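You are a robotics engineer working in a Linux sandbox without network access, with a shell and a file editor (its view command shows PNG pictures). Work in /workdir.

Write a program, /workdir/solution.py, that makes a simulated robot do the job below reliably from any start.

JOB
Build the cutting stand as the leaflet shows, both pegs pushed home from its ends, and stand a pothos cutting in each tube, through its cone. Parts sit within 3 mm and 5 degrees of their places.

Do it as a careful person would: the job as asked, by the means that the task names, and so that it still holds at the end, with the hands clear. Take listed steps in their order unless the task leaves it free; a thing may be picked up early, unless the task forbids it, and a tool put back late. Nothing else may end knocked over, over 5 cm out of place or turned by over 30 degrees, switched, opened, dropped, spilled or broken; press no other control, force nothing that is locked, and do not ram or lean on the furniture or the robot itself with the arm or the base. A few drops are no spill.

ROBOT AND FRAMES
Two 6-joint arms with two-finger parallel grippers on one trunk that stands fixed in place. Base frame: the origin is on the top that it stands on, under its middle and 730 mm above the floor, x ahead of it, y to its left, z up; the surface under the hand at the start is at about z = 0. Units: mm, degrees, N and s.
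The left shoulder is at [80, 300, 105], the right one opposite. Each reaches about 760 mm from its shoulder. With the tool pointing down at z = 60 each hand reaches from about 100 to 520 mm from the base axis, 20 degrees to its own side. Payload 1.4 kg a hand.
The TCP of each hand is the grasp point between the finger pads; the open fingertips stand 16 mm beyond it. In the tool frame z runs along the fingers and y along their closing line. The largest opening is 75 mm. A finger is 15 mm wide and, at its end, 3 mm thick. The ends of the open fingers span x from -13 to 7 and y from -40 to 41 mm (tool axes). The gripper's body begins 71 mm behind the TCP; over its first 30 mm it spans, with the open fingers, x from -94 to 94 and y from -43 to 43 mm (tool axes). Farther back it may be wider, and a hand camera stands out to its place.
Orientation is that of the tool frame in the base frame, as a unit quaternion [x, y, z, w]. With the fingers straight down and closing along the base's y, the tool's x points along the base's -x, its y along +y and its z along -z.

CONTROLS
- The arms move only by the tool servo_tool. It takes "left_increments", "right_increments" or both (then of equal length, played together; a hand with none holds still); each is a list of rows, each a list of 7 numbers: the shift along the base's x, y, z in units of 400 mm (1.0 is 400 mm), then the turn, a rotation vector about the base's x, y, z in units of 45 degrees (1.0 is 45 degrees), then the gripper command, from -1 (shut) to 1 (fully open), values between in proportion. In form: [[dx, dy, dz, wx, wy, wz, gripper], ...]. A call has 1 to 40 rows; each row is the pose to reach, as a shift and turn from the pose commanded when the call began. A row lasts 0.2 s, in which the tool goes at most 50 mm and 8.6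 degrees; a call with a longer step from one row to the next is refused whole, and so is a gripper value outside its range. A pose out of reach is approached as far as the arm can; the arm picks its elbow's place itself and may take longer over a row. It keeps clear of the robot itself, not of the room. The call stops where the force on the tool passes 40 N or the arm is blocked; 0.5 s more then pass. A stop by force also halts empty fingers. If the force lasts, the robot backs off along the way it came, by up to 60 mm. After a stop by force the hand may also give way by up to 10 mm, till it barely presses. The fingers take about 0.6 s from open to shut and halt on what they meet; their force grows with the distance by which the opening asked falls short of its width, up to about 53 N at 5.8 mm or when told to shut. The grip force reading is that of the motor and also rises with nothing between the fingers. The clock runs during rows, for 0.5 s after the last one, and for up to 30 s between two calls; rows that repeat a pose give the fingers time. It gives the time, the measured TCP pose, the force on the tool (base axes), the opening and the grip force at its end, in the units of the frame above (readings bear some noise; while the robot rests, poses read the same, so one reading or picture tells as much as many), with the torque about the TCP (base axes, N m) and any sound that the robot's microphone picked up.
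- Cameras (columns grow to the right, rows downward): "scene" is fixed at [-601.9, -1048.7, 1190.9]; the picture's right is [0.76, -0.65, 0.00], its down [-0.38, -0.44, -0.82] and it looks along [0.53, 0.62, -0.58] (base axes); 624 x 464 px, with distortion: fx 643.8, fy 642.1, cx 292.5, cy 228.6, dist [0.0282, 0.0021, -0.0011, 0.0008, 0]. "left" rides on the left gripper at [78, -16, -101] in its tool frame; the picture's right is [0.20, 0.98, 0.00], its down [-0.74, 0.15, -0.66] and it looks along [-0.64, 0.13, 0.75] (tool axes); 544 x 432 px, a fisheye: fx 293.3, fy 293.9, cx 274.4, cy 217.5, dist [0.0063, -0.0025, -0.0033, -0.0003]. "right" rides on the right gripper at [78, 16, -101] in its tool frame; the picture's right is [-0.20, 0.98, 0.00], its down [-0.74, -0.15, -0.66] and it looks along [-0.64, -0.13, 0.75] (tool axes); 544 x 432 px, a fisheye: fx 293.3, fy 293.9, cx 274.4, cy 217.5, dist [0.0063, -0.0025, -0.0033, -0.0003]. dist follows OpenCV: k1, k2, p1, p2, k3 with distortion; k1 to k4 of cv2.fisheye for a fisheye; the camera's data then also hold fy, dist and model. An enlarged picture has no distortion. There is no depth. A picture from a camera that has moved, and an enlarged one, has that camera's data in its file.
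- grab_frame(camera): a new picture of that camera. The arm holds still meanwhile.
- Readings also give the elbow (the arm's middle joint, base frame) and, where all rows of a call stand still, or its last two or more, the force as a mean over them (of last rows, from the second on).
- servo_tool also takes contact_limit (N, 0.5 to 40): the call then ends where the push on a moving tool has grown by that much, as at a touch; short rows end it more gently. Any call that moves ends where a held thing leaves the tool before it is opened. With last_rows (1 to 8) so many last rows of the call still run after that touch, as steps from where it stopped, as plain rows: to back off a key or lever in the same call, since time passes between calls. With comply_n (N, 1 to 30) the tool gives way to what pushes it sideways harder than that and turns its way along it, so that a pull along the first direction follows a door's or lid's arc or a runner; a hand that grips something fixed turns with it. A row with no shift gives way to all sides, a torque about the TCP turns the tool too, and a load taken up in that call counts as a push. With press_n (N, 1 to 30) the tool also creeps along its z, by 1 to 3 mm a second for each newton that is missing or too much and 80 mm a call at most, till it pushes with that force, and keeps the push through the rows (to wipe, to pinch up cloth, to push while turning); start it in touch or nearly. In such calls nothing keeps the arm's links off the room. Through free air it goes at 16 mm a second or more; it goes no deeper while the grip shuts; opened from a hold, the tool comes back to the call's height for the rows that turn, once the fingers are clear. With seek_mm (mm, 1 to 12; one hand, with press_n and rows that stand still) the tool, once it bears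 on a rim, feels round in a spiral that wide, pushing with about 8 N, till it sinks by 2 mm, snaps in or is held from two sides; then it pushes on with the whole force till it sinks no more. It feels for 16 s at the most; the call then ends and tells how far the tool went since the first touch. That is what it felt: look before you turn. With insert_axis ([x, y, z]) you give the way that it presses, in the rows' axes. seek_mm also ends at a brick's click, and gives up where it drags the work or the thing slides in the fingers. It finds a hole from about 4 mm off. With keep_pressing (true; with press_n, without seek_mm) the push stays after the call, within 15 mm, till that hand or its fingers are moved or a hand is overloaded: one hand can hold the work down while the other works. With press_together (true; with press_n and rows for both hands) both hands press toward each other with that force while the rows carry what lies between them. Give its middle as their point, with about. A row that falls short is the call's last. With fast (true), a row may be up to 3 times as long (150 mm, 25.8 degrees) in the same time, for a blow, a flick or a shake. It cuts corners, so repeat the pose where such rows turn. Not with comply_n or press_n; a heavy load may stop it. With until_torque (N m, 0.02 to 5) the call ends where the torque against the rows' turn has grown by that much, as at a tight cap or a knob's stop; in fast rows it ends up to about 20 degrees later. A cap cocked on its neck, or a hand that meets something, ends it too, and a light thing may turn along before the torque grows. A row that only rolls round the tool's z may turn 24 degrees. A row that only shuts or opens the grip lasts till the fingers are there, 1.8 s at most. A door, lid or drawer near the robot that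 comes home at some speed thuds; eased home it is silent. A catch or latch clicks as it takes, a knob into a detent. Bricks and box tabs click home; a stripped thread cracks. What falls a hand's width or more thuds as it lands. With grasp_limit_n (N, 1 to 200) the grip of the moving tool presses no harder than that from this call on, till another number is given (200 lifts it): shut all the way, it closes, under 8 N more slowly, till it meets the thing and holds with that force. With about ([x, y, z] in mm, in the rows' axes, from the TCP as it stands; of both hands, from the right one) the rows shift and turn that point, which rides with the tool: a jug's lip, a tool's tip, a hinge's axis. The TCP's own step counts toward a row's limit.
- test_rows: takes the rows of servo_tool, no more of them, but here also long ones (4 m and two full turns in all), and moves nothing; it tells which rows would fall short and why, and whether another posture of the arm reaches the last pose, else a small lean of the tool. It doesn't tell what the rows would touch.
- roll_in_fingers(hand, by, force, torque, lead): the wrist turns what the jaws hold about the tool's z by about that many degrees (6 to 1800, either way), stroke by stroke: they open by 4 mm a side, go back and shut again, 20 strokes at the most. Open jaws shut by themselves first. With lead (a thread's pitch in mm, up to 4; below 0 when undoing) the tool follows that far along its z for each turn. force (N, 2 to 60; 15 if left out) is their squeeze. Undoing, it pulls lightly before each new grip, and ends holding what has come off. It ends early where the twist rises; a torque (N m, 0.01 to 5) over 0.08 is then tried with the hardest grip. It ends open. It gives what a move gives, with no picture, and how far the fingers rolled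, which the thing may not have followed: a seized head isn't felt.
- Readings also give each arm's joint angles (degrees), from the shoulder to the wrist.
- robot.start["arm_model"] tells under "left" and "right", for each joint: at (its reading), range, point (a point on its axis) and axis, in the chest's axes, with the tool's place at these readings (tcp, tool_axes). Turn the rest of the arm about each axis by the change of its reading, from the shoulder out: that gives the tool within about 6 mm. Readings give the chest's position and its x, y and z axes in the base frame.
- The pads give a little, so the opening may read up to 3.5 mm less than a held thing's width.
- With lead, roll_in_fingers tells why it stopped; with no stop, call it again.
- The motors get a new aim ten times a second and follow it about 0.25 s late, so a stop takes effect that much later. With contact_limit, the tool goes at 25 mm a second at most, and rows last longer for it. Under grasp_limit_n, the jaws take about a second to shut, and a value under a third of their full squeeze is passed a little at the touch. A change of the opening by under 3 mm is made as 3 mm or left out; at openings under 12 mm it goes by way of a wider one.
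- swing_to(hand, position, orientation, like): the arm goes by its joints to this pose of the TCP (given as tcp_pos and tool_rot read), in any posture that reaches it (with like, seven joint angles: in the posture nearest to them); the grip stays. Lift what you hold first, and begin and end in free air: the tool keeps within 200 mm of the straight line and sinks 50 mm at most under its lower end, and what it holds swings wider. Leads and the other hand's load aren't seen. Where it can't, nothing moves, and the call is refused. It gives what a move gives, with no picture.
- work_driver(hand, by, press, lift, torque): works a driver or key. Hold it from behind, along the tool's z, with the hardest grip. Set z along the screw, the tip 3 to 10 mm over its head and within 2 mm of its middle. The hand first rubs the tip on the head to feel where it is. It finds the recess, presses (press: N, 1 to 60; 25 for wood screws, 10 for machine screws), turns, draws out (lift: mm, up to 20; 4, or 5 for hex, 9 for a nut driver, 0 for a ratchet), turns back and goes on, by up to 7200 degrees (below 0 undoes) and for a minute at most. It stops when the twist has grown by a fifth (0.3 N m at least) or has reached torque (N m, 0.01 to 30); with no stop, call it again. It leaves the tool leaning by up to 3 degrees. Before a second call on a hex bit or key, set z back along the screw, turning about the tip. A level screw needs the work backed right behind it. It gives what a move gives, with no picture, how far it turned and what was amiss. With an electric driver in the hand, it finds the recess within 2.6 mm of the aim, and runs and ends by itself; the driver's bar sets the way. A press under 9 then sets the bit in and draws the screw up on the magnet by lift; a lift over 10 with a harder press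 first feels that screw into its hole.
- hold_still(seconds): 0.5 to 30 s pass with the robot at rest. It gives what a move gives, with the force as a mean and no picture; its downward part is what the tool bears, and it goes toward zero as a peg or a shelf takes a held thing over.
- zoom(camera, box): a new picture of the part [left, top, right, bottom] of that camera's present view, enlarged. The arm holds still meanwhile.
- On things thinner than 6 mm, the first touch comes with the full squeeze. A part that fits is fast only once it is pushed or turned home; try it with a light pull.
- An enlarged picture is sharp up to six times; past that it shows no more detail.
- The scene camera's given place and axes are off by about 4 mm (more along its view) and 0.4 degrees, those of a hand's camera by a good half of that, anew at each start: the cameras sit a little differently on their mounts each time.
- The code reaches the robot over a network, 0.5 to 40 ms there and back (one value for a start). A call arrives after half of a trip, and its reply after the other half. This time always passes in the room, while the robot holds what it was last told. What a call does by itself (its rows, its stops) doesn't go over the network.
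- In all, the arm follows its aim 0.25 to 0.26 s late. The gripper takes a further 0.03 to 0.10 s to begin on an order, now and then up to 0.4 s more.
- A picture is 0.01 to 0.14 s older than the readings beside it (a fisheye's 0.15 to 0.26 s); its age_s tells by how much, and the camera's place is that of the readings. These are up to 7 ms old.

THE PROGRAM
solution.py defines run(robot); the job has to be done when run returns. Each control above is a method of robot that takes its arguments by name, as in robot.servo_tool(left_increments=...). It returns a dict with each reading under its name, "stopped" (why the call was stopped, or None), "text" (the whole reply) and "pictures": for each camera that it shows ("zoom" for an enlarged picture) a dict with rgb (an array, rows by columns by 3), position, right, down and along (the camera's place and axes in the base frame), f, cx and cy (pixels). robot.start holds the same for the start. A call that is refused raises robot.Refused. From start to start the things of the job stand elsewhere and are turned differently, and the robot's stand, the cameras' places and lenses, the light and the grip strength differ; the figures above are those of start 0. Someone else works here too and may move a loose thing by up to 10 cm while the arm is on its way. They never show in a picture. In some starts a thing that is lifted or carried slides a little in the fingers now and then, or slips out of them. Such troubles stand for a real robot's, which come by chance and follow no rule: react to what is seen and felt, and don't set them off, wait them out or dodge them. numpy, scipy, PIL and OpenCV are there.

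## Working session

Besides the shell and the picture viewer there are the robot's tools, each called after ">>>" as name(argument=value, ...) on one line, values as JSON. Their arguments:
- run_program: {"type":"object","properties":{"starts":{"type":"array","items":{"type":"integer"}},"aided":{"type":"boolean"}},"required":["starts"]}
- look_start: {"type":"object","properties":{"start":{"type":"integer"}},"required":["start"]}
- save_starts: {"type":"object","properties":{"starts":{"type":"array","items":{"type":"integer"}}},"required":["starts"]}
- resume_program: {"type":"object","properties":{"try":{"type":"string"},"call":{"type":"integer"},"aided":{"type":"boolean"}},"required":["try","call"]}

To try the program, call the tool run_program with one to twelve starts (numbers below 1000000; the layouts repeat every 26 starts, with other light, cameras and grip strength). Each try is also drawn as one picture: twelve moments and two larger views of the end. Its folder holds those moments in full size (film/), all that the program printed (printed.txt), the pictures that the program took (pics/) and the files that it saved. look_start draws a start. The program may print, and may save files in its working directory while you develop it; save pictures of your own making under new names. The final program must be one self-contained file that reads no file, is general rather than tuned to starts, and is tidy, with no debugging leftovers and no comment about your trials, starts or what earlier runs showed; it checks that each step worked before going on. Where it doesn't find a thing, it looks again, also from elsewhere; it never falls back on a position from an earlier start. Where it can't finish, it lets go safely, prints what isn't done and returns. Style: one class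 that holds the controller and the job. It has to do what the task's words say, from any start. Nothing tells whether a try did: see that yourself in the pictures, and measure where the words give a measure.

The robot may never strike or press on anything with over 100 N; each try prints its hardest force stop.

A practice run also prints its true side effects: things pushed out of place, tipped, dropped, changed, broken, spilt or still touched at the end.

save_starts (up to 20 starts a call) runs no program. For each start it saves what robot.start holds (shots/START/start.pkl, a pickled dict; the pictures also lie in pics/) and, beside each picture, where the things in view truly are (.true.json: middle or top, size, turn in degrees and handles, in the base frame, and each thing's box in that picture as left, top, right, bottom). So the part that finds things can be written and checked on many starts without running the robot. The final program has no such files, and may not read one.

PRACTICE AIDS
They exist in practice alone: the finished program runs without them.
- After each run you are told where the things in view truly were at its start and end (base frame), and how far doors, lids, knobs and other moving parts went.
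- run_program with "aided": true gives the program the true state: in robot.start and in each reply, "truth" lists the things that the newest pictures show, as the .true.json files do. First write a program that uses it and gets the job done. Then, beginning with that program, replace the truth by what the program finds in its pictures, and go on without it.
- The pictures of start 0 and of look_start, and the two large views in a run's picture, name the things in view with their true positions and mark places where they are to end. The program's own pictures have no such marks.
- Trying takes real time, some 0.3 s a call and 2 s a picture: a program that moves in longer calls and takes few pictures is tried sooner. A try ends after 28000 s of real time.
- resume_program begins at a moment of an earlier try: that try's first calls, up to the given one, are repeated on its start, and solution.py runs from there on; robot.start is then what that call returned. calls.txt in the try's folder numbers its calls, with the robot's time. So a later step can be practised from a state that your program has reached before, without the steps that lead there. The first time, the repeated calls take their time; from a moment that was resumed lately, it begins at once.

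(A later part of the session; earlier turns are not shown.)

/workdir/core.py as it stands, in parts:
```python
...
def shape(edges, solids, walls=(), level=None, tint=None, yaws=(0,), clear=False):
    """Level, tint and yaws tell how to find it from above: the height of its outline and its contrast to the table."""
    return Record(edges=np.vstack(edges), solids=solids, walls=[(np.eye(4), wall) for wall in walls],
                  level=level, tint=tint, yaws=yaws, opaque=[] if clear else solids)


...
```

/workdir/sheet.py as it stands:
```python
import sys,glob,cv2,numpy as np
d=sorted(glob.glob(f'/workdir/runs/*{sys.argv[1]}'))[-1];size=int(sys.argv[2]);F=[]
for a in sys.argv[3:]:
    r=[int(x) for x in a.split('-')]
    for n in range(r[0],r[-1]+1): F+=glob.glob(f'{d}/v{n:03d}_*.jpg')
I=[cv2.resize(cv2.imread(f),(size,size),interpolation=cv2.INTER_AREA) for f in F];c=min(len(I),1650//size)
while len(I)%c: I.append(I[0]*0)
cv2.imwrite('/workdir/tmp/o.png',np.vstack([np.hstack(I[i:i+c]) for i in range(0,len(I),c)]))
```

>>> run_program(starts=[9,13,1,2,4,7])

```text
start 9: the program ran to its end; ended at 744 s after 342 calls; force stops 0; side effects: pc key1 is still touched; picture: runs/022_start9/film.png
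truly, at the start (base frame, mm): walnut base board middle [408.0, -60.0, 12.0], turned -97.0 degrees; walnut rail middle [288.0, -50.0, 8.0], turned -90.0 degrees; walnut upright middle [515.0, -362.0, 64.0], turned -87.0 degrees; locking peg middle [499.0, 471.0, 9.0], turned 76.0 degrees; walnut upright middle [518.0, -422.0, 64.0], turned -87.0 degrees; locking peg middle [452.0, -335.0, 9.0], turned -79.0 degrees; brass name plate middle [521.0, -497.0, 28.0], turned -87.0 degrees; glass tube middle [412.0, 221.0, 53.0], turned -107.0 degrees; ceramic cone middle [181.0, -79.0, 15.0], turned -18.0 degrees; pothos cutting middle [637.0, 229.0, 4.0], turned 169.0 degrees; glass tube middle [346.0, 220.0, 53.0], turned -169.0 degrees; ceramic cone middle [414.0, -537.0, 15.0], turned -18.0 degrees; pothos cutting middle [625.0, 362.0, 15.0], turned 99.0 degrees; glass tube middle [428.0, 341.0, 53.0], turned 176.0 degrees; ceramic cone middle [155.0, -224.0, 15.0], turned 55.0 degrees; pothos cutting middle [324.0, 290.0, 15.0], turned 139.0 degrees
truly, at the end (base frame, mm): walnut base board middle [406.0, -66.0, 12.0], turned -97.0 degrees; walnut rail middle [406.0, -73.0, 108.0], turned -97.0 degrees; walnut upright middle [427.0, 101.0, 66.0], turned -97.0 degrees; locking peg middle [499.0, 471.0, 9.0], turned 76.0 degrees; walnut upright middle [385.0, -241.0, 75.0], turned -97.0 degrees; locking peg middle [382.0, -270.0, 118.0], turned -97.0 degrees; brass name plate middle [521.0, -496.0, 28.0], turned -87.0 degrees; glass tube middle [412.0, 221.0, 53.0], turned -107.0 degrees; ceramic cone middle [181.0, -79.0, 15.0], turned -18.0 degrees; pothos cutting middle [637.0, 229.0, 4.0], turned 169.0 degrees; glass tube middle [346.0, 220.0, 53.0],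 turned -169.0 degrees; ceramic cone middle [414.0, -537.0, 15.0], turned -18.0 degrees; pothos cutting middle [625.0, 362.0, 15.0], turned 99.0 degrees; glass tube middle [428.0, 341.0, 53.0], turned 176.0 degrees; ceramic cone middle [155.0, -224.0, 15.0], turned 55.0 degrees; pothos cutting middle [324.0, 290.0, 15.0], turned 138.0 degrees
crash RuntimeError: the peg does not go into its seat

start 13: the program ran to its end; ended at 623 s after 299 calls; force stops 0; side effects: pc rail is still touched; picture: runs/022_start13/film.png
truly, at the start (base frame, mm): walnut base board middle [363.0, 0.0, 12.0], turned -90.0 degrees; walnut rail middle [239.0, -28.0, 8.0], turned -94.0 degrees; walnut upright middle [445.0, -291.0, 64.0], turned -88.0 degrees; locking peg middle [148.0, 281.0, 9.0], turned -168.0 degrees; walnut upright middle [447.0, -351.0, 64.0], turned -88.0 degrees; locking peg middle [156.0, -344.0, 9.0], turned -113.0 degrees; brass name plate middle [449.0, -426.0, 28.0], turned -88.0 degrees; glass tube middle [337.0, 353.0, 53.0], turned -162.0 degrees; ceramic cone middle [633.0, -233.0, 15.0], turned -116.0 degrees; pothos cutting middle [412.0, 569.0, 20.0], turned -82.0 degrees; glass tube middle [584.0, 491.0, 53.0], turned -38.0 degrees; ceramic cone middle [289.0, -482.0, 15.0], turned -84.0 degrees; pothos cutting middle [108.0, 489.0, 50.0], turned -85.0 degrees; glass tube middle [230.0, 365.0, 53.0], turned -9.0 degrees; ceramic cone middle [307.0, -361.0, 15.0], turned 22.0 degrees; pothos cutting middle [482.0, 336.0, 7.0], turned -3.0 degrees
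truly, at the end (base frame, mm): walnut base board middle [363.0, 0.0, 12.0], turned -90.0 degrees; walnut rail middle [366.0, 3.0, 116.0], turned -89.0 degrees; walnut upright middle [363.0, 173.0, 66.0], turned -89.0 degrees; locking peg middle [148.0, 281.0, 9.0], turned -168.0 degrees; walnut upright middle [362.0, -171.0, 66.0], turned -90.0 degrees; locking peg middle [156.0, -344.0, 9.0], turned -113.0 degrees; brass name plate middle [449.0, -426.0, 28.0], turned -88.0 degrees; glass tube middle [337.0, 353.0, 53.0], turned -162.0 degrees; ceramic cone middle [633.0, -233.0, 15.0], turned -116.0 degrees; pothos cutting middle [412.0, 569.0, 20.0], turned -82.0 degrees; glass tube middle [584.0, 491.0, 53.0], turned -38.0 degrees; ceramic cone middle [289.0, -482.0, 15.0], turned -84.0 degrees; pothos cutting middle [108.0, 489.0, 50.0], turned -85.0 degrees; glass tube middle [230.0, 365.0, 53.0], turned -9.0 degrees; ceramic cone middle [307.0, -361.0, 15.0], turned 22.0 degrees; pothos cutting middle [482.0, 336.0, 7.0], turned -3.0 degrees
crash Refused: row 1 steps farther than a row can; nothing moved

start 1: the program ran to its end; ended at 71 s after 40 calls; force stops 0; side effects: none; picture: runs/022_start1/film.png
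truly, at the start (base frame, mm): walnut base board middle [443.0, 133.0, 12.0], turned -88.0 degrees; walnut rail middle [307.0, 146.0, 8.0], turned -96.0 degrees; walnut upright middle [627.0, -122.0, 64.0], turned -101.0 degrees; locking peg middle [223.0, 290.0, 9.0], turned -94.0 degrees; walnut upright middle [616.0, -181.0, 64.0], turned -101.0 degrees; locking peg middle [318.0, -121.0, 9.0], turned 163.0 degrees; brass name plate middle [602.0, -255.0, 28.0], turned -101.0 degrees; glass tube middle [522.0, 672.0, 53.0], turned 54.0 degrees; ceramic cone middle [351.0, -270.0, 15.0], turned -12.0 degrees; pothos cutting middle [351.0, 471.0, 15.0], turned -46.0 degrees; glass tube middle [176.0, 306.0, 53.0], turned 12.0 degrees; ceramic cone middle [468.0, -126.0, 15.0], turned -50.0 degrees; pothos cutting middle [692.0, 506.0, 15.0], turned 123.0 degrees; glass tube middle [318.0, 662.0, 53.0], turned 180.0 degrees; ceramic cone middle [408.0, -349.0, 15.0], turned 67.0 degrees; pothos cutting middle [445.0, 484.0, 15.0], turned -75.0 degrees
truly, at the end (base frame, mm): walnut base board middle [443.0, 133.0, 12.0], turned -88.0 degrees; walnut rail middle [307.0, 146.0, 8.0], turned -96.0 degrees; walnut upright middle [627.0, -122.0, 64.0], turned -101.0 degrees; locking peg middle [223.0, 290.0, 9.0], turned -94.0 degrees; walnut upright middle [616.0, -181.0, 64.0], turned -101.0 degrees; locking peg middle [318.0, -121.0, 9.0], turned 163.0 degrees; brass name plate middle [602.0, -255.0, 28.0], turned -101.0 degrees; glass tube middle [522.0, 672.0, 53.0], turned 54.0 degrees; ceramic cone middle [351.0, -270.0, 15.0], turned -12.0 degrees; pothos cutting middle [351.0, 471.0, 15.0], turned -46.0 degrees; glass tube middle [176.0, 306.0, 53.0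], turned 12.0 degrees; ceramic cone middle [468.0, -126.0, 15.0], turned -50.0 degrees; pothos cutting middle [692.0, 506.0, 15.0], turned 123.0 degrees; glass tube middle [318.0, 662.0, 53.0], turned 180.0 degrees; ceramic cone middle [408.0, -349.0, 15.0], turned 67.0 degrees; pothos cutting middle [445.0, 484.0, 15.0], turned -75.0 degrees
crash RuntimeError: the left camera could not find the base board

start 2: the program ran to its end; ended at 699 s after 320 calls; force stops 0; side effects: pc rail is still touched; picture: runs/022_start2/film.png
truly, at the start (base frame, mm): walnut base board middle [382.0, -69.0, 12.0], turned -90.0 degrees; walnut rail middle [265.0, -60.0, 8.0], turned -88.0 degrees; walnut upright middle [511.0, -326.0, 64.0], turned -90.0 degrees; locking peg middle [422.0, 408.0, 9.0], turned -97.0 degrees; walnut upright middle [511.0, -386.0, 64.0], turned -90.0 degrees; locking peg middle [224.0, -429.0, 9.0], turned -36.0 degrees; brass name plate middle [512.0, -461.0, 28.0], turned -90.0 degrees; glass tube middle [459.0, 534.0, 53.0], turned 52.0 degrees; ceramic cone middle [495.0, -248.0, 15.0], turned -63.0 degrees; pothos cutting middle [600.0, 338.0, 27.0], turned 24.0 degrees; glass tube middle [490.0, -25.0, 53.0], turned -75.0 degrees; ceramic cone middle [434.0, -450.0, 15.0], turned -68.0 degrees; pothos cutting middle [624.0, 342.0, 20.0], turned -49.0 degrees; glass tube middle [208.0, 177.0, 53.0], turned -63.0 degrees; ceramic cone middle [433.0, -348.0, 15.0], turned -131.0 degrees; pothos cutting middle [240.0, 328.0, 15.0], turned 142.0 degrees
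truly, at the end (base frame, mm): walnut base board middle [381.0, -69.0, 12.0], turned -90.0 degrees; walnut rail middle [380.0, -69.0, 143.0], turned -90.0 degrees; walnut upright middle [381.0, 103.0, 66.0], turned -90.0 degrees; locking peg middle [422.0, 408.0, 9.0], turned -97.0 degrees; walnut upright middle [380.0, -241.0, 66.0], turned -90.0 degrees; locking peg middle [224.0, -429.0, 9.0], turned -36.0 degrees; brass name plate middle [511.0, -461.0, 28.0], turned -89.0 degrees; glass tube middle [459.0, 534.0, 53.0], turned 52.0 degrees; ceramic cone middle [495.0, -248.0, 15.0], turned -63.0 degrees; pothos cutting middle [600.0, 338.0, 27.0], turned 24.0 degrees; glass tube middle [490.0, -25.0, 53.0], turned -75.0 degrees; ceramic cone middle [434.0, -450.0, 15.0], turned -68.0 degrees; pothos cutting middle [624.0, 342.0, 20.0], turned -49.0 degrees; glass tube middle [208.0, 177.0, 53.0], turned -63.0 degrees; ceramic cone middle [433.0, -348.0, 15.0], turned -131.0 degrees; pothos cutting middle [240.0, 328.0, 15.0], turned 142.0 degrees
crash RuntimeError: the rail does not go into its seat

start 4: the program ran to its end; ended at 620 s after 294 calls; force stops 0; side effects: pc rail is still touched; picture: runs/022_start4/film.png
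truly, at the start (base frame, mm): walnut base board middle [413.0, -100.0, 12.0], turned -90.0 degrees; walnut rail middle [276.0, -134.0, 8.0], turned -90.0 degrees; walnut upright middle [546.0, -413.0, 64.0], turned -96.0 degrees; locking peg middle [184.0, 200.0, 9.0], turned -121.0 degrees; walnut upright middle [540.0, -472.0, 64.0], turned -96.0 degrees; locking peg middle [288.0, -529.0, 9.0], turned 47.0 degrees; brass name plate middle [532.0, -547.0, 28.0], turned -96.0 degrees; ceramic cone middle [357.0, -377.0, 15.0], turned 45.0 degrees; pothos cutting middle [354.0, 290.0, 15.0], turned -5.0 degrees; glass tube middle [360.0, 377.0, 53.0], turned -76.0 degrees; ceramic cone middle [439.0, -555.0, 15.0], turned 67.0 degrees; pothos cutting middle [403.0, 133.0, 2.0], turned 57.0 degrees; glass tube middle [191.0, 116.0, 53.0], turned 179.0 degrees; ceramic cone middle [199.0, -384.0, 15.0], turned 179.0 degrees; pothos cutting middle [211.0, 275.0, 15.0], turned 142.0 degrees; glass tube middle [662.0, 140.0, 53.0], turned 156.0 degrees
truly, at the end (base frame, mm): walnut base board middle [412.0, -100.0, 12.0], turned -90.0 degrees; walnut rail middle [416.0, -98.0, 117.0], turned -89.0 degrees; walnut upright middle [413.0, 73.0, 66.0], turned -89.0 degrees; locking peg middle [184.0, 200.0, 9.0], turned -121.0 degrees; walnut upright middle [411.0, -270.0, 66.0], turned -90.0 degrees; locking peg middle [288.0, -529.0, 9.0], turned 47.0 degrees; brass name plate middle [531.0, -546.0, 28.0], turned -95.0 degrees; glass tube middle [541.0, 416.0, 53.0], turned -80.0 degrees; ceramic cone middle [357.0, -377.0, 15.0], turned 45.0 degrees; pothos cutting middle [354.0, 290.0, 15.0], turned -5.0 degrees; glass tube middle [360.0, 377.0, 53.0], turned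 -76.0 degrees; ceramic cone middle [439.0, -555.0, 15.0], turned 67.0 degrees; pothos cutting middle [403.0, 133.0, 2.0], turned 57.0 degrees; glass tube middle [191.0, 116.0, 53.0], turned 179.0 degrees; ceramic cone middle [199.0, -384.0, 15.0], turned 179.0 degrees; pothos cutting middle [211.0, 275.0, 15.0], turned 141.0 degrees
crash Refused: row 1 steps farther than a row can; nothing moved

start 7: the program ran to its end; ended at 562 s after 270 calls; force stops 0; side effects: pc rail is still touched; picture: runs/022_start7/film.png
truly, at the start (base frame, mm): walnut base board middle [413.0, 50.0, 12.0], turned -90.0 degrees; walnut rail middle [293.0, 110.0, 8.0], turned -91.0 degrees; walnut upright middle [526.0, -246.0, 64.0], turned -87.0 degrees; locking peg middle [168.0, 183.0, 9.0], turned -5.0 degrees; walnut upright middle [529.0, -306.0, 64.0], turned -87.0 degrees; locking peg middle [242.0, -165.0, 9.0], turned 87.0 degrees; brass name plate middle [532.0, -381.0, 28.0], turned -87.0 degrees; glass tube middle [325.0, 469.0, 53.0], turned 165.0 degrees; ceramic cone middle [311.0, -198.0, 15.0], turned -165.0 degrees; pothos cutting middle [297.0, 398.0, 2.0], turned 89.0 degrees; glass tube middle [585.0, 301.0, 53.0], turned -21.0 degrees; ceramic cone middle [180.0, -245.0, 15.0], turned -66.0 degrees; pothos cutting middle [411.0, 350.0, 14.0], turned -15.0 degrees; glass tube middle [208.0, 531.0, 53.0], turned 17.0 degrees; ceramic cone middle [708.0, -297.0, 15.0], turned -175.0 degrees; pothos cutting middle [529.0, 590.0, 15.0], turned 69.0 degrees
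truly, at the end (base frame, mm): walnut base board middle [412.0, 50.0, 12.0], turned -90.0 degrees; walnut rail middle [345.0, 52.0, 151.0], turned -90.0 degrees; walnut upright middle [412.0, 222.0, 66.0], turned -90.0 degrees; locking peg middle [168.0, 183.0, 9.0], turned -5.0 degrees; walnut upright middle [412.0, -122.0, 66.0], turned -90.0 degrees; locking peg middle [242.0, -165.0, 9.0], turned 87.0 degrees; brass name plate middle [532.0, -381.0, 28.0], turned -87.0 degrees; glass tube middle [325.0, 469.0, 53.0], turned 165.0 degrees; ceramic cone middle [311.0, -198.0, 15.0], turned -165.0 degrees; pothos cutting middle [297.0, 398.0, 2.0], turned 89.0 degrees; glass tube middle [585.0, 301.0, 53.0], turned -21.0 degrees; ceramic cone middle [180.0, -245.0, 15.0], turned -66.0 degrees; pothos cutting middle [411.0, 351.0, 14.0], turned -15.0 degrees; glass tube middle [208.0, 531.0, 53.0], turned 17.0 degrees; ceramic cone middle [708.0, -297.0, 15.0], turned -175.0 degrees; pothos cutting middle [529.0, 590.0, 15.0], turned 69.0 degrees
crash RuntimeError: the rail does not go into its seat
```

```bash
cd /workdir; for s in 13 2 7; do echo "--- $s"; sed -n '/take rail/,$p' runs/022_start$s/log.txt | grep -v "^  " | cut -c1-200 | head -60; done
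```

```text
--- 13
[270 586s] CHECKPOINT take rail5 (242.8,-28.6,-0.3 yaw -94.1 tilt 0.1) right cost 4.9 seat tcp [-5.  0. 19.] lean 24 a [ 53.   6. 124.  30. -13. -31.] in [0. 0. 1.] out [ 0.  -0.4  0.9] call 270 13_54
[271 587s] set_fingers right 75 -> 75.1 force 0.0
[273 595s] settle False [1.3 0.1 3.9] rot [ 0.3  0.4 -0.5]
[274 596s] locate rail 1 pic 17 share 0.95 n 363 moved [ 0.3 -0.2  0.2 -0.  -0.   0. ] (242.6,-28.8,-0.0 yaw -94.1 tilt 0.1)
[278 607s] settle True [ 0.9 -0.3  0.4] rot [ 0.1  0.1 -0.3]
[281 613s] settle True [-0.1 -0.1 -0.4] rot [0.  0.  0.2]
[282 614s] set_fingers right 0 -> 53.5 force 51.0
[284 617s] held pic 18 share 0.92 n 340 slid [ 0.1  0.2 -0.4 -0.2  0.   0.3]
[284 617s] take === rail5 True
[286 624s] settle False [-1.1 -1.4 -5.7] rot [-1.1  0.7 -0.2]
[287 625s] held pic 19 share 0.90 n 327 slid [ 0.1 -0.  -0.2 -0.4 -0.   0.1]
[288 625s] locate stand 1 pic 20 share 0.99 n 132 moved [ 2.1  5.1  0.1 -0.   0.   0.6] (371.2,-1.8,0.2 yaw -89.1 tilt 0.4)
[291 637s] settle True [ 0.  -0.6 -0.6 -0.6 -0.6 -0.2] rot [-0.1  0.1 -0.1]
[293 651s] left_to_go 29.6 [ 1.3 -0.  28.5  0.1 -0.4  0.1] F [0.0, 1.2, 0.5] w 53.7
[294 657s] left_to_go 31.6 [-1.7 -1.4 27.9  1.1  1.2  0.3] F [1.0, 1.0, 4.8] w 53.7
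[295 662s] left_to_go 25.3 [-1.4 -1.1 25.1 -0.4  0.1  0.1] F [-0.1, 0.7, 0.4] w 53.7
[296 667s] left_to_go 24.6 [-2.2 -1.9 23.2 -0.1  0.5  0.2] F [0.6, 2.1, 9.4] w 53.7
[298 672s] held pic 21 share 0.83 n 293 slid [-0.7  0.1 -0.3 -0.1  5.6 -0.1]
[298 672s] left_to_go 35.4 [-0.4 -3.5 18.9 -1.  -5.5  0.2] F [1.6, 1.4, 16.8] w 53.7
[298 673s] Traceback (most recent call last):
Refused: row 1 steps farther than a row can; nothing moved

--- 2
[240 529s] CHECKPOINT take rail5 (251.5,-64.2,0.1 yaw -88.7 tilt 0.1) right cost 5.3 seat tcp [-2.  0. 20.] lean 12 a [ 51.  11. 117.  44.  -8. -39.] in [0. 0. 1.] out [ 0.  -0.2  1. ] call 240 2_487.
[241 530s] set_fingers right 75 -> 75.0 force 0.0
[243 536s] settle False [0.7 0.8 1.8] rot [ 0.4  0.4 -0.3]
[244 537s] locate rail 1 pic 17 share 1.00 n 352 moved [-1.1  0.4 -0.  -0.   0.1  0.1] (251.8,-63.1,0.1 yaw -88.6 tilt 0.2)
[247 543s] settle True [0.4 0.2 0.6] rot [ 0.1 -0.2 -0.1]
[249 546s] settle True [-0.6 -0.6  0.1] rot [-0.2  0.2  0.1]
[250 547s] set_fingers right 0 -> 53.5 force 58.9
[252 550s] held pic 18 share 0.91 n 306 slid [ 0.7  0.2 -0.6 -0.3  0.1  0.3]
[252 550s] take === rail5 True
[254 559s] settle False [-0.2 -1.1 -2.9] rot [-0.4  0.6 -0.2]
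[255 559s] held pic 19 share 0.77 n 255 slid [-0.2 -0.1 -0.   0.   0.1  0. ]
[256 560s] locate stand 1 pic 20 share 0.98 n 123 moved [ 1.1  0.1  0.1  0.   0.  -0.1] (367.3,-74.4,-0.2 yaw -90.9 tilt 0.3)
[260 579s] settle False [-0.2 -0.5 -2.5 -0.6 -0.5 -1.6] rot [-0.1  0.2 -0.1]
[262 589s] left_to_go 36.3 [ 0.8  0.9 35.8  1.   0.2  0. ] F [0.8, 0.4, 1.9] w 53.5
[265 596s] settle False [-1.3 -1.2  0.8] rot [-0.4  0.1 -0. ]
[266 597s] held pic 21 share 0.83 n 277 slid [-0.1 -0.  -0.   0.1  0.5 -0. ]
[267 598s] locate stand 1 pic 22 share 0.96 n 126 moved [-0.5  0.6  0.  -0.   0.  -0. ] (367.9,-73.9,-0.1 yaw -90.9 tilt 0.3)
[271 616s] settle True [-0.3 -0.1 -0.1  0.  -0.1  0.3] rot [-0.1  0.1  0. ]
[273 627s] left_to_go 37.2 [ 0.1  2.9 36.1  1.3  0.4  0.3] F [1.1, 0.7, 4.8] w 53.5
[276 634s] settle False [-0.2 -0.8  1.1] rot [-0. -0. -0.]
[277 635s] held pic 23 share 0.83 n 275 slid [-0.1  0.  -0.2 -0.   0.7 -0. ]
[278 636s] locate stand 1 pic 24 share 1.00 n 119 moved [ 0.4 -0.1  0.  -0.   0.  -0. ] (367.8,-74.3,-0.1 yaw -90.9 tilt 0.3)
[280 642s] settle True [ 0.2  0.3  0.3  0.8  0.3 -0.4] rot [ 0.1 -0.2  0.1]
[282 651s] left_to_go 36.3 [ 1.8  1.2 35.7  1.   0.2 -0.1] F [-0.6, -0.9, 3.1] w 53.5
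[285 660s] settle True [-0.6  0.  -0.5] rot [-0.3  0.1  0.1]
[286 661s] held pic 25 share 0.83 n 277 slid [-0.1  0.  -0.1 -0.1  0.4 -0. ]
[287 662s] locate stand 1 pic 26 share 0.98 n 120 moved [-0.4 -0.7  0.1  0.   0.   0.2] (367.1,-73.9,-0.0 yaw -90.7 tilt 0.3)
[290 673s] settle True [ 1.  -0.1 -0.5  0.1 -0.  -0. ] rot [-0.1  0.1 -0.1]
[292 683s] left_to_go 25.7 [ 3.3 -2.1 23.5 -1.  -0.7 -0.2] F [0.2, -0.1, -1.0] w 53.5
[293 688s] left_to_go 15.6 [ 0.5 -0.4 15.3 -0.3 -0.1 -0.1] F [-0.1, 0.9, -0.4] w 53.5
[294 689s] held pic 27 share 0.76 n 256 slid [ 0.6  0.1  0.1 -0.  -2.6  0. ]
[294 689s] left_to_go 23.0 [-0.  -0.7 15.3 -0.3  2.6 -0.1] F [-0.1, 0.9, -0.4] w 53.5
[297 697s] settle False [-1.1 -0.6 -1.6] rot [-0.3  0.4  0. ]
[298 698s] held pic 28 share 0.81 n 254 slid [-0.4  0.   0.5  0.1 -0.2 -0. ]
[299 699s] locate stand 1 pic 29 share 0.96 n 128 moved [ 0.2  0.1 -0.1 -0.  -0.  -0.1] (367.2,-74.1,-0.2 yaw -90.8 tilt 0.3)
[301 705s] settle True [-0.7  0.3  0.9  0.   0.3  0.6] rot [ 0.  -0.1  0.1]
[303 716s] left_to_go 30.0 [ 1.2  2.  28.6  0.6 -0.5  0.2] F [0.9, 0.2, -0.1] w 53.5
[304 720s] left_to_go 29.7 [-1.1  2.6 27.3  2.   0.8  0.6] F [0.1, 1.1, 3.4] w 53.5
[305 724s] left_to_go 26.1 [-2.   1.2 25.3  0.3  0.3  0.6] F [0.8, 0.2, 1.7] w 53.5
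[306 728s] left_to_go 25.3 [-1.3  2.3 23.7  0.8  0.5  0.4] F [0.5, 1.0, 8.7] w 53.5
[308 733s] held pic 30 share 0.91 n 289 slid [-0.8 -0.1 -0.8 -0.1  5.  -0.3]
[308 733s] left_to_go 33.2 [-2.3  1.6 20.1  0.1 -4.4  0.9] F [-0.3, 0.5, 14.4] w 53.5
[311 742s] settle False [-1.4 -1.3 -1. ] rot [-0.5  0.3 -0.1]
[312 743s] held pic 31 share 0.86 n 296 slid [-0.3  0.   0.  -0.   1.8  0.2]
[313 744s] locate stand 1 pic 32 share 0.98 n 122 moved [-0.6  0.4 -0.1  0.  -0.  -0.1] (367.6,-73.5,-0.3 yaw -90.9 tilt 0.3)
[317 759s] settle False [ 0.6  0.2  0.5  1.2  0.2 -0.2] rot [ 0.1 -0.   0.1]
[319 770s] left_to_go 37.3 [-0.6  4.6 36.2  1.8  0.4 -0. ] F [2.1, 0.7, 4.2] w 53.5
[320 771s] Traceback (most recent call last):
RuntimeError: the rail does not go into its seat

--- 7
[253 560s] CHECKPOINT take rail5 (285.4,113.0,0.5 yaw -90.3 tilt 0.1) left cost 5.0 seat tcp [-6.  0. 18.] lean 30 a [-31.  -0. 131.  33.  26.  55.] in [0. 0. 1.] out [-0.   0.5  0.9] call 253 7_519.6
[255 565s] set_fingers left 75 -> 75.0 force 0.0
[257 572s] settle False [-0.3  1.  -0.7] rot [0.2 0.2 0. ]
[258 573s] locate rail 1 pic 21 share 0.94 n 351 moved [ 0.2  1.7 -0.4 -0.  -0.1 -0.1] (287.1,112.8,0.1 yaw -90.4 tilt 0.1)
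[260 576s] settle True [-0.2  0.8 -0.1] rot [0.1 0.  0. ]
[263 584s] settle False [ 0.4  1.1 -0.2] rot [ 0.1 -0.   0. ]
[264 586s] set_fingers left 0 -> 53.5 force 52.2
[266 589s] held pic 22 share 0.89 n 330 slid [ 0.1  0.4 -0.6  0.3  0.  -0.1]
[266 589s] take === rail5 True
[268 597s] settle False [-0.7  1.9 -5.2] rot [1.2 0.8 0.1]
[269 598s] held pic 23 share 0.86 n 315 slid [ 0.   0.1 -0.   0.3  0.  -0.2]
[270 599s] locate stand 1 pic 24 share 0.88 n 7 moved [ 2.2  5.5 -0.1 -0.   0.   1. ] (410.6,51.5,1.0 yaw -88.7 tilt 0.3)
[270 599s] Traceback (most recent call last):
RuntimeError: the rail does not go into its seat
```

```bash
cd /workdir; python3 sheet.py 022_start13 540 17-21 && cp tmp/o.png tmp/o1.png; sed -n '/take rail/,$p' runs/022_start9/log.txt | grep -v "^  " | cut -c1-170 | head -40
```

```text
[238 492s] CHECKPOINT take rail5 (287.3,-48.9,-0.8 yaw -90.2 tilt 0.2) right cost 5.5 seat tcp [-4.  0. 19.] lean 18 a [ 46.  14. 114.  40. -13. -42.] in [0. 0. 1.] out [
[239 493s] set_fingers right 75 -> 74.9 force 0.1
[241 500s] settle True [-0.  -0.1  0.8] rot [ 0.4  0.2 -0. ]
[242 501s] locate rail 1 pic 17 share 1.00 n 342 moved [-0.3  0.2  1.1 -0.   0.3  0.1] (287.5,-48.7,0.3 yaw -90.1 tilt 0.2)
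[245 506s] settle True [-0.6 -0.5  0.8] rot [-0.   0.2 -0.1]
[247 510s] settle True [ 0.5  0.2 -0.5] rot [ 0.2  0.1 -0.3]
[248 511s] set_fingers right 0 -> 53.5 force 51.3
[250 514s] held pic 18 share 0.90 n 298 slid [ 0.1  0.1 -0.1 -0.1  0.2 -0.3]
[250 514s] take === rail5 True
[252 520s] settle False [-1.2 -0.4 -4.6] rot [-0.6  0.7  0.1]
[253 521s] held pic 19 share 0.85 n 282 slid [-0.   0.1  0.3  0.2 -0.1 -0. ]
[254 521s] locate stand 1 pic 20 share 0.99 n 123 moved [-0.  -0.9 -0.1  0.  -0.   0.1] (405.8,-59.6,1.0 yaw -97.0 tilt 0.2)
[258 537s] settle True [-0.6  0.8  0.1  0.2  0.7  0.1] rot [-0.  -0.   0.1]
[260 547s] left_to_go 36.8 [ 0.1  5.6 35.   1.7  0.6 -0. ] F [-0.9, -0.4, 1.5] w 53.5
[263 555s] settle True [0.  0.4 0.1] rot [-0.  -0.1 -0.1]
[264 555s] held pic 21 share 0.86 n 290 slid [-0.1  0.  -0.1  0.1  0.6  0. ]
[265 556s] locate stand 1 pic 22 share 0.99 n 124 moved [-0.5 -0.2  0.  -0.   0.   0.1] (405.6,-59.0,1.1 yaw -96.9 tilt 0.2)
[269 574s] settle False [-1.   0.8  3.4  0.2  0.6  1.8] rot [ 0.2 -0.2  0.2]
[271 587s] left_to_go 36.9 [-0.3  4.7 35.1  1.4  0.6  0.1] F [2.8, 1.2, 6.1] w 53.5
[274 595s] settle False [-1.1 -0.9 -0.6] rot [-0.3  0.1  0.1]
[275 596s] held pic 23 share 0.85 n 287 slid [-0.1  0.  -0.1  0.2  0.5 -0. ]
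[276 597s] locate stand 1 pic 24 share 0.99 n 125 moved [-0.3  0.5 -0.2 -0.  -0.1 -0.1] (406.1,-58.7,0.9 yaw -97.0 tilt 0.2)
[278 604s] settle True [ 0.6 -0.2  0.5  0.2 -0.1  0.4] rot [ 0.  -0.1 -0.1]
[280 615s] left_to_go 21.4 [ 3.  -0.  17.9 -1.1 -1.2 -0.2] F [1.4, 0.4, -1.1] w 53.5
[281 619s] left_to_go 14.1 [ 0.6  0.1 13.5 -0.3 -0.2 -0.2] F [-0.1, -0.8, -1.9] w 53.5
[282 619s] held pic 25 share 0.88 n 288 slid [ 0.  -0.1 -0.1 -0.3  0.3 -0.1]
[282 619s] left_to_go 15.0 [ 0.4 -0.2 13.6 -0.5 -0.4  0. ] F [-0.1, -0.8, -1.9] w 53.5
[283 624s] left_to_go 0.2 [-1.1  1.1 -0.3  0.   0.2 -0. ] F [1.5, 0.0, -0.5] w 53.5
[284 627s] left_to_go -1.4 [-0.3  0.1 -1.4  0.3  0.   0.1] F [0.5, 0.0, 3.8] w 53.5
[285 628s] held pic 26 share 0.87 n 288 slid [ 0.   0.  -0.1 -0.1 -0.   0.1]
[285 628s] left_to_go -1.2 [ 0.5  0.8 -1.4  0.2  0.1 -0.1] F [0.5, 0.0, 3.8] w 53.5
[287 631s] set_fingers right 75 -> 74.6 force 0.0
[289 634s] settle False [-1.1  1.7  3.8] rot [ 0.4 -0.4  0.1]
[290 636s] locate stand 1 pic 27 share 0.83 n 147 moved [-0.6 -0.3 -0.1  0.1 -0.   0.2] (405.9,-58.1,0.8 yaw -96.8 tilt 0.1)
[291 637s] locate rail 1 pic 28 share 0.95 n 338 moved [1.3 1.  0.1 0.2 0.1 0.1] (406.5,-57.5,86.3 yaw 83.1 tilt 0.1)
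[291 637s] mount === rail5 True
[291 637s] plan peg14 (450.7,-334.3,-0.2 yaw 101.5 tilt 0.0) NONE
[291 637s] plan peg15 (498.8,471.3,0.1 yaw -103.1 tilt 0.0) NONE
[291 637s] plan peg14 (450.7,-334.3,-0.2 yaw 101.5 tilt 0.0) NONE
[291 637s] plan peg15 (498.8,471.3,0.1 yaw -103.1 tilt 0.0) NONE
```

View /workdir/tmp/o1.png

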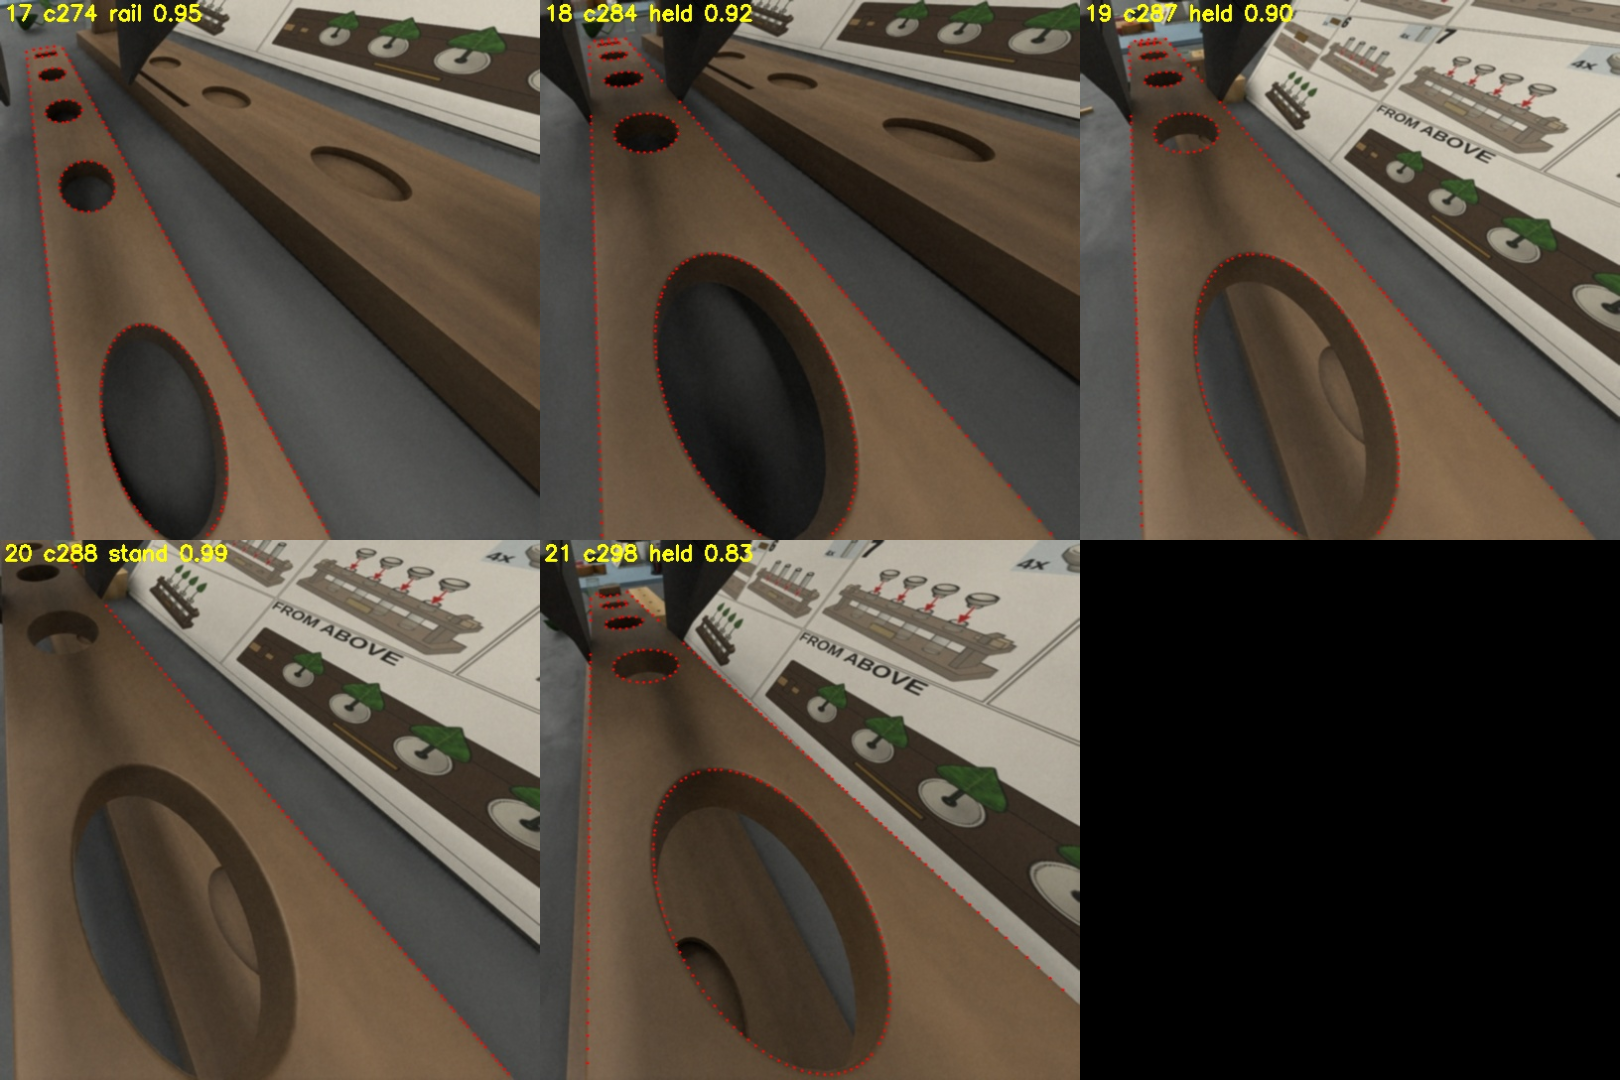

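```bash
cd /workdir; sed -n '/mount === rail/,$p' runs/022_start9/log.txt | grep -v "^  " | cut -c1-200 | tail -n +24 | head -60; cut -c1-200 runs/022_start1/log.txt | head -20; ls runs/022_start1 runs/022_start1/pics | head -70 | tr '\n' ' '
```

```text
[322 703s] settle True [-0.6 -0.6 -0.1] rot [-0.   0.1 -0. ]
[323 705s] set_fingers right 0 -> 15.2 force 51.3
[325 707s] held pic 33 share 0.84 n 149 slid [ 0.2  0.2 -0.1 -0.3 -1.3  0. ]
[325 707s] take === peg14 True
[327 720s] settle True [0.7 0.5 0. ] rot [-0.1  0.1 -0.2]
[328 721s] held pic 34 share 0.80 n 138 slid [-0.2 -0.2  0.5 -0.7 -1.2 -0.5]
[329 722s] locate stand 1 pic 35 share 0.78 n 323 moved [ 1.7  1.6 -1.1  0.1  0.2 -0.3] (407.3,-60.0,-0.3 yaw -97.1 tilt 0.2)
[331 729s] settle True [ 0.2  0.5 -0.3] rot [-0.1  0.1  0. ]
[333 740s] left_to_go 20.1 [-20.1   0.2   0.6  -0.3   0.1   0.2] F [-0.9, -1.1, 0.4] w 15.2
[334 744s] left_to_go 16.9 [-17.   -0.2   0.8  -0.4   1.5  -0.3] F [-1.5, -4.1, 1.8] w 15.2
[335 749s] left_to_go 15.9 [-16.   -0.1   0.7  -0.5   1.1   0.3] F [-0.5, -1.1, 0.1] w 15.2
[336 753s] left_to_go 15.7 [-15.8  -0.7   1.3  -0.6   0.7   0.2] F [0.7, -3.6, 1.9] w 15.2
[337 758s] left_to_go 14.3 [-14.3  -0.3   1.5  -0.4   0.3   0.2] F [-0.6, -4.5, 0.5] w 15.2
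[340 770s] settle False [ 0.3  2.4 -4.6] rot [-0.2  0.4  0.4]
[341 771s] held pic 36 share 0.69 n 118 slid [ 0.  -0.   0.1 -0.2 -1.2 -0.2]
[342 773s] locate stand 1 pic 37 share 0.44 n 180 moved [-0.3 -2.3 -0.4 -1.2  0.1  0. ] (405.1,-59.4,-0.7 yaw -97.1 tilt 1.3)
[342 773s] Traceback (most recent call last):
RuntimeError: the peg does not go into its seat

[7 13s] locate board 3 pic 1 share 0.42 n 113 moved [ 5.  -2.3 -1.   0.   0.   2.4] (514.4,408.2,-1.0 yaw -90.1 tilt 0.0)
[7 14s] locate board 3 pic 2 share 0.42 n 85 moved [ 1.5  2.3 -0.7  0.   0.1 -0.5] (523.3,559.5,-0.7 yaw -90.0 tilt 0.1)
[7 15s] locate board 3 pic 3 share 0.30 n 82 moved [-4.3 -3.2  3.   0.1 -0.   0.5] (517.9,473.4,3.0 yaw -92.0 tilt 0.1)
[7 16s] locate board 3 pic 4 share 0.49 n 223 moved [ 5.5  4.2 -5.9  0.2  0.3 -0.2] (316.7,151.1,-5.9 yaw -95.7 tilt 0.4)
[11 23s] locate board 6 pic 4 share 0.30 n 158 moved [  7.2   8.1 -12.6  -0.3   0.3   0.7] (524.8,405.4,-12.6 yaw -91.8 tilt 0.4)
[11 24s] locate board 6 pic 4 share 0.43 n 171 moved [ 1.7  2.4 -1.   0.   0.1 -0.4] (523.5,559.3,-1.0 yaw -89.9 tilt 0.2)
[11 25s] locate board 6 pic 4 share 0.49 n 443 moved [ 5.2  4.  -5.3  0.4  0.4 -0.2] (316.5,151.5,-5.3 yaw -95.7 tilt 0.5)
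[11 25s] locate board 6 pic 4 share 0.29 n 152 moved [ 8.9  0.  -1.7 -0.   0.   0.7] (520.6,460.1,-1.7 yaw -91.8 tilt 0.0)
[15 35s] locate board 9 pic 4 share 0.32 n 248 moved [  7.4   8.7 -13.4  -0.4   0.2   0.7] (525.4,405.2,-13.4 yaw -91.8 tilt 0.4)
[15 35s] locate board 9 pic 4 share 0.42 n 253 moved [ 3.3  4.4 -4.   0.1  0.3 -0.3] (525.5,557.7,-4.0 yaw -89.8 tilt 0.3)
[15 36s] locate board 9 pic 4 share 0.49 n 666 moved [ 5.   3.9 -5.1  0.5  0.4 -0.1] (316.4,151.6,-5.1 yaw -95.6 tilt 0.7)
[15 37s] locate board 9 pic 4 share 0.28 n 228 moved [ 8.4  1.  -3.8 -0.1  0.   0.6] (521.6,460.5,-3.8 yaw -91.9 tilt 0.1)
[40 73s] Traceback (most recent call last):
  File "solution.py", line 1844, in run
    do_survey(b)
    ~~~~~~~~~^^^
  File "solution.py", line 1836, in do_survey
    b.scan = scan; b.survey(); del b.scan
                   ~~~~~~~~^^
  File "solution.py", line 1306, in survey
runs/022_start1: calls.txt film film.png log.txt pics printed.txt solution.py v001_board.jpg v002_board.jpg v003_board.jpg v004_board.jpg  runs/022_start1/pics: 000_left.json 000_left.png 000_right.json 000_right.png 000_scene.json 000_scene.png 007_zoom.json 007_zoom.png 008_zoom.json 008_zoom.png 009_zoom.json 009_zoom.png 012_zoom.json 012_zoom.png 013_zoom.json 013_zoom.png 014_zoom.json 014_zoom.png 017_zoom.json 017_zoom.png 018_zoom.json 018_zoom.png 019_zoom.json 019_zoom.png 025_zoom.json 025_zoom.png 028_zoom.json 028_zoom.png 032_zoom.json 032_zoom.png 036_zoom.json 036_zoom.png 040_zoom.json 040_zoom.png 043_zoom.json 043_zoom.png 047_zoom.json 047_zoom.png 050_zoom.json 050_zoom.png 
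```

```bash
cd /workdir; python3 - <<'E'
import cv2,numpy as np
d='runs/022_start1/pics/'
I=[cv2.imread(d+f'{n:03d}_zoom.png') for n in (8,9,13,14,18,19)]
print([i.shape for i in I])
I=[cv2.resize(i,(540,int(540*i.shape[0]/i.shape[1]))) for i in I]; h=max(i.shape[0] for i in I)
I=[np.pad(i,((0,h-i.shape[0]),(0,0),(0,0))) for i in I]
cv2.imwrite('tmp/o1.png',np.vstack([np.hstack(I[:3]),np.hstack(I[3:])]))
E
python3 sheet.py 022_start9 540 27-28 34-37
```

```text
[(458, 624, 3), (458, 624, 3), (458, 624, 3), (458, 624, 3), (458, 624, 3), (458, 624, 3)]
```

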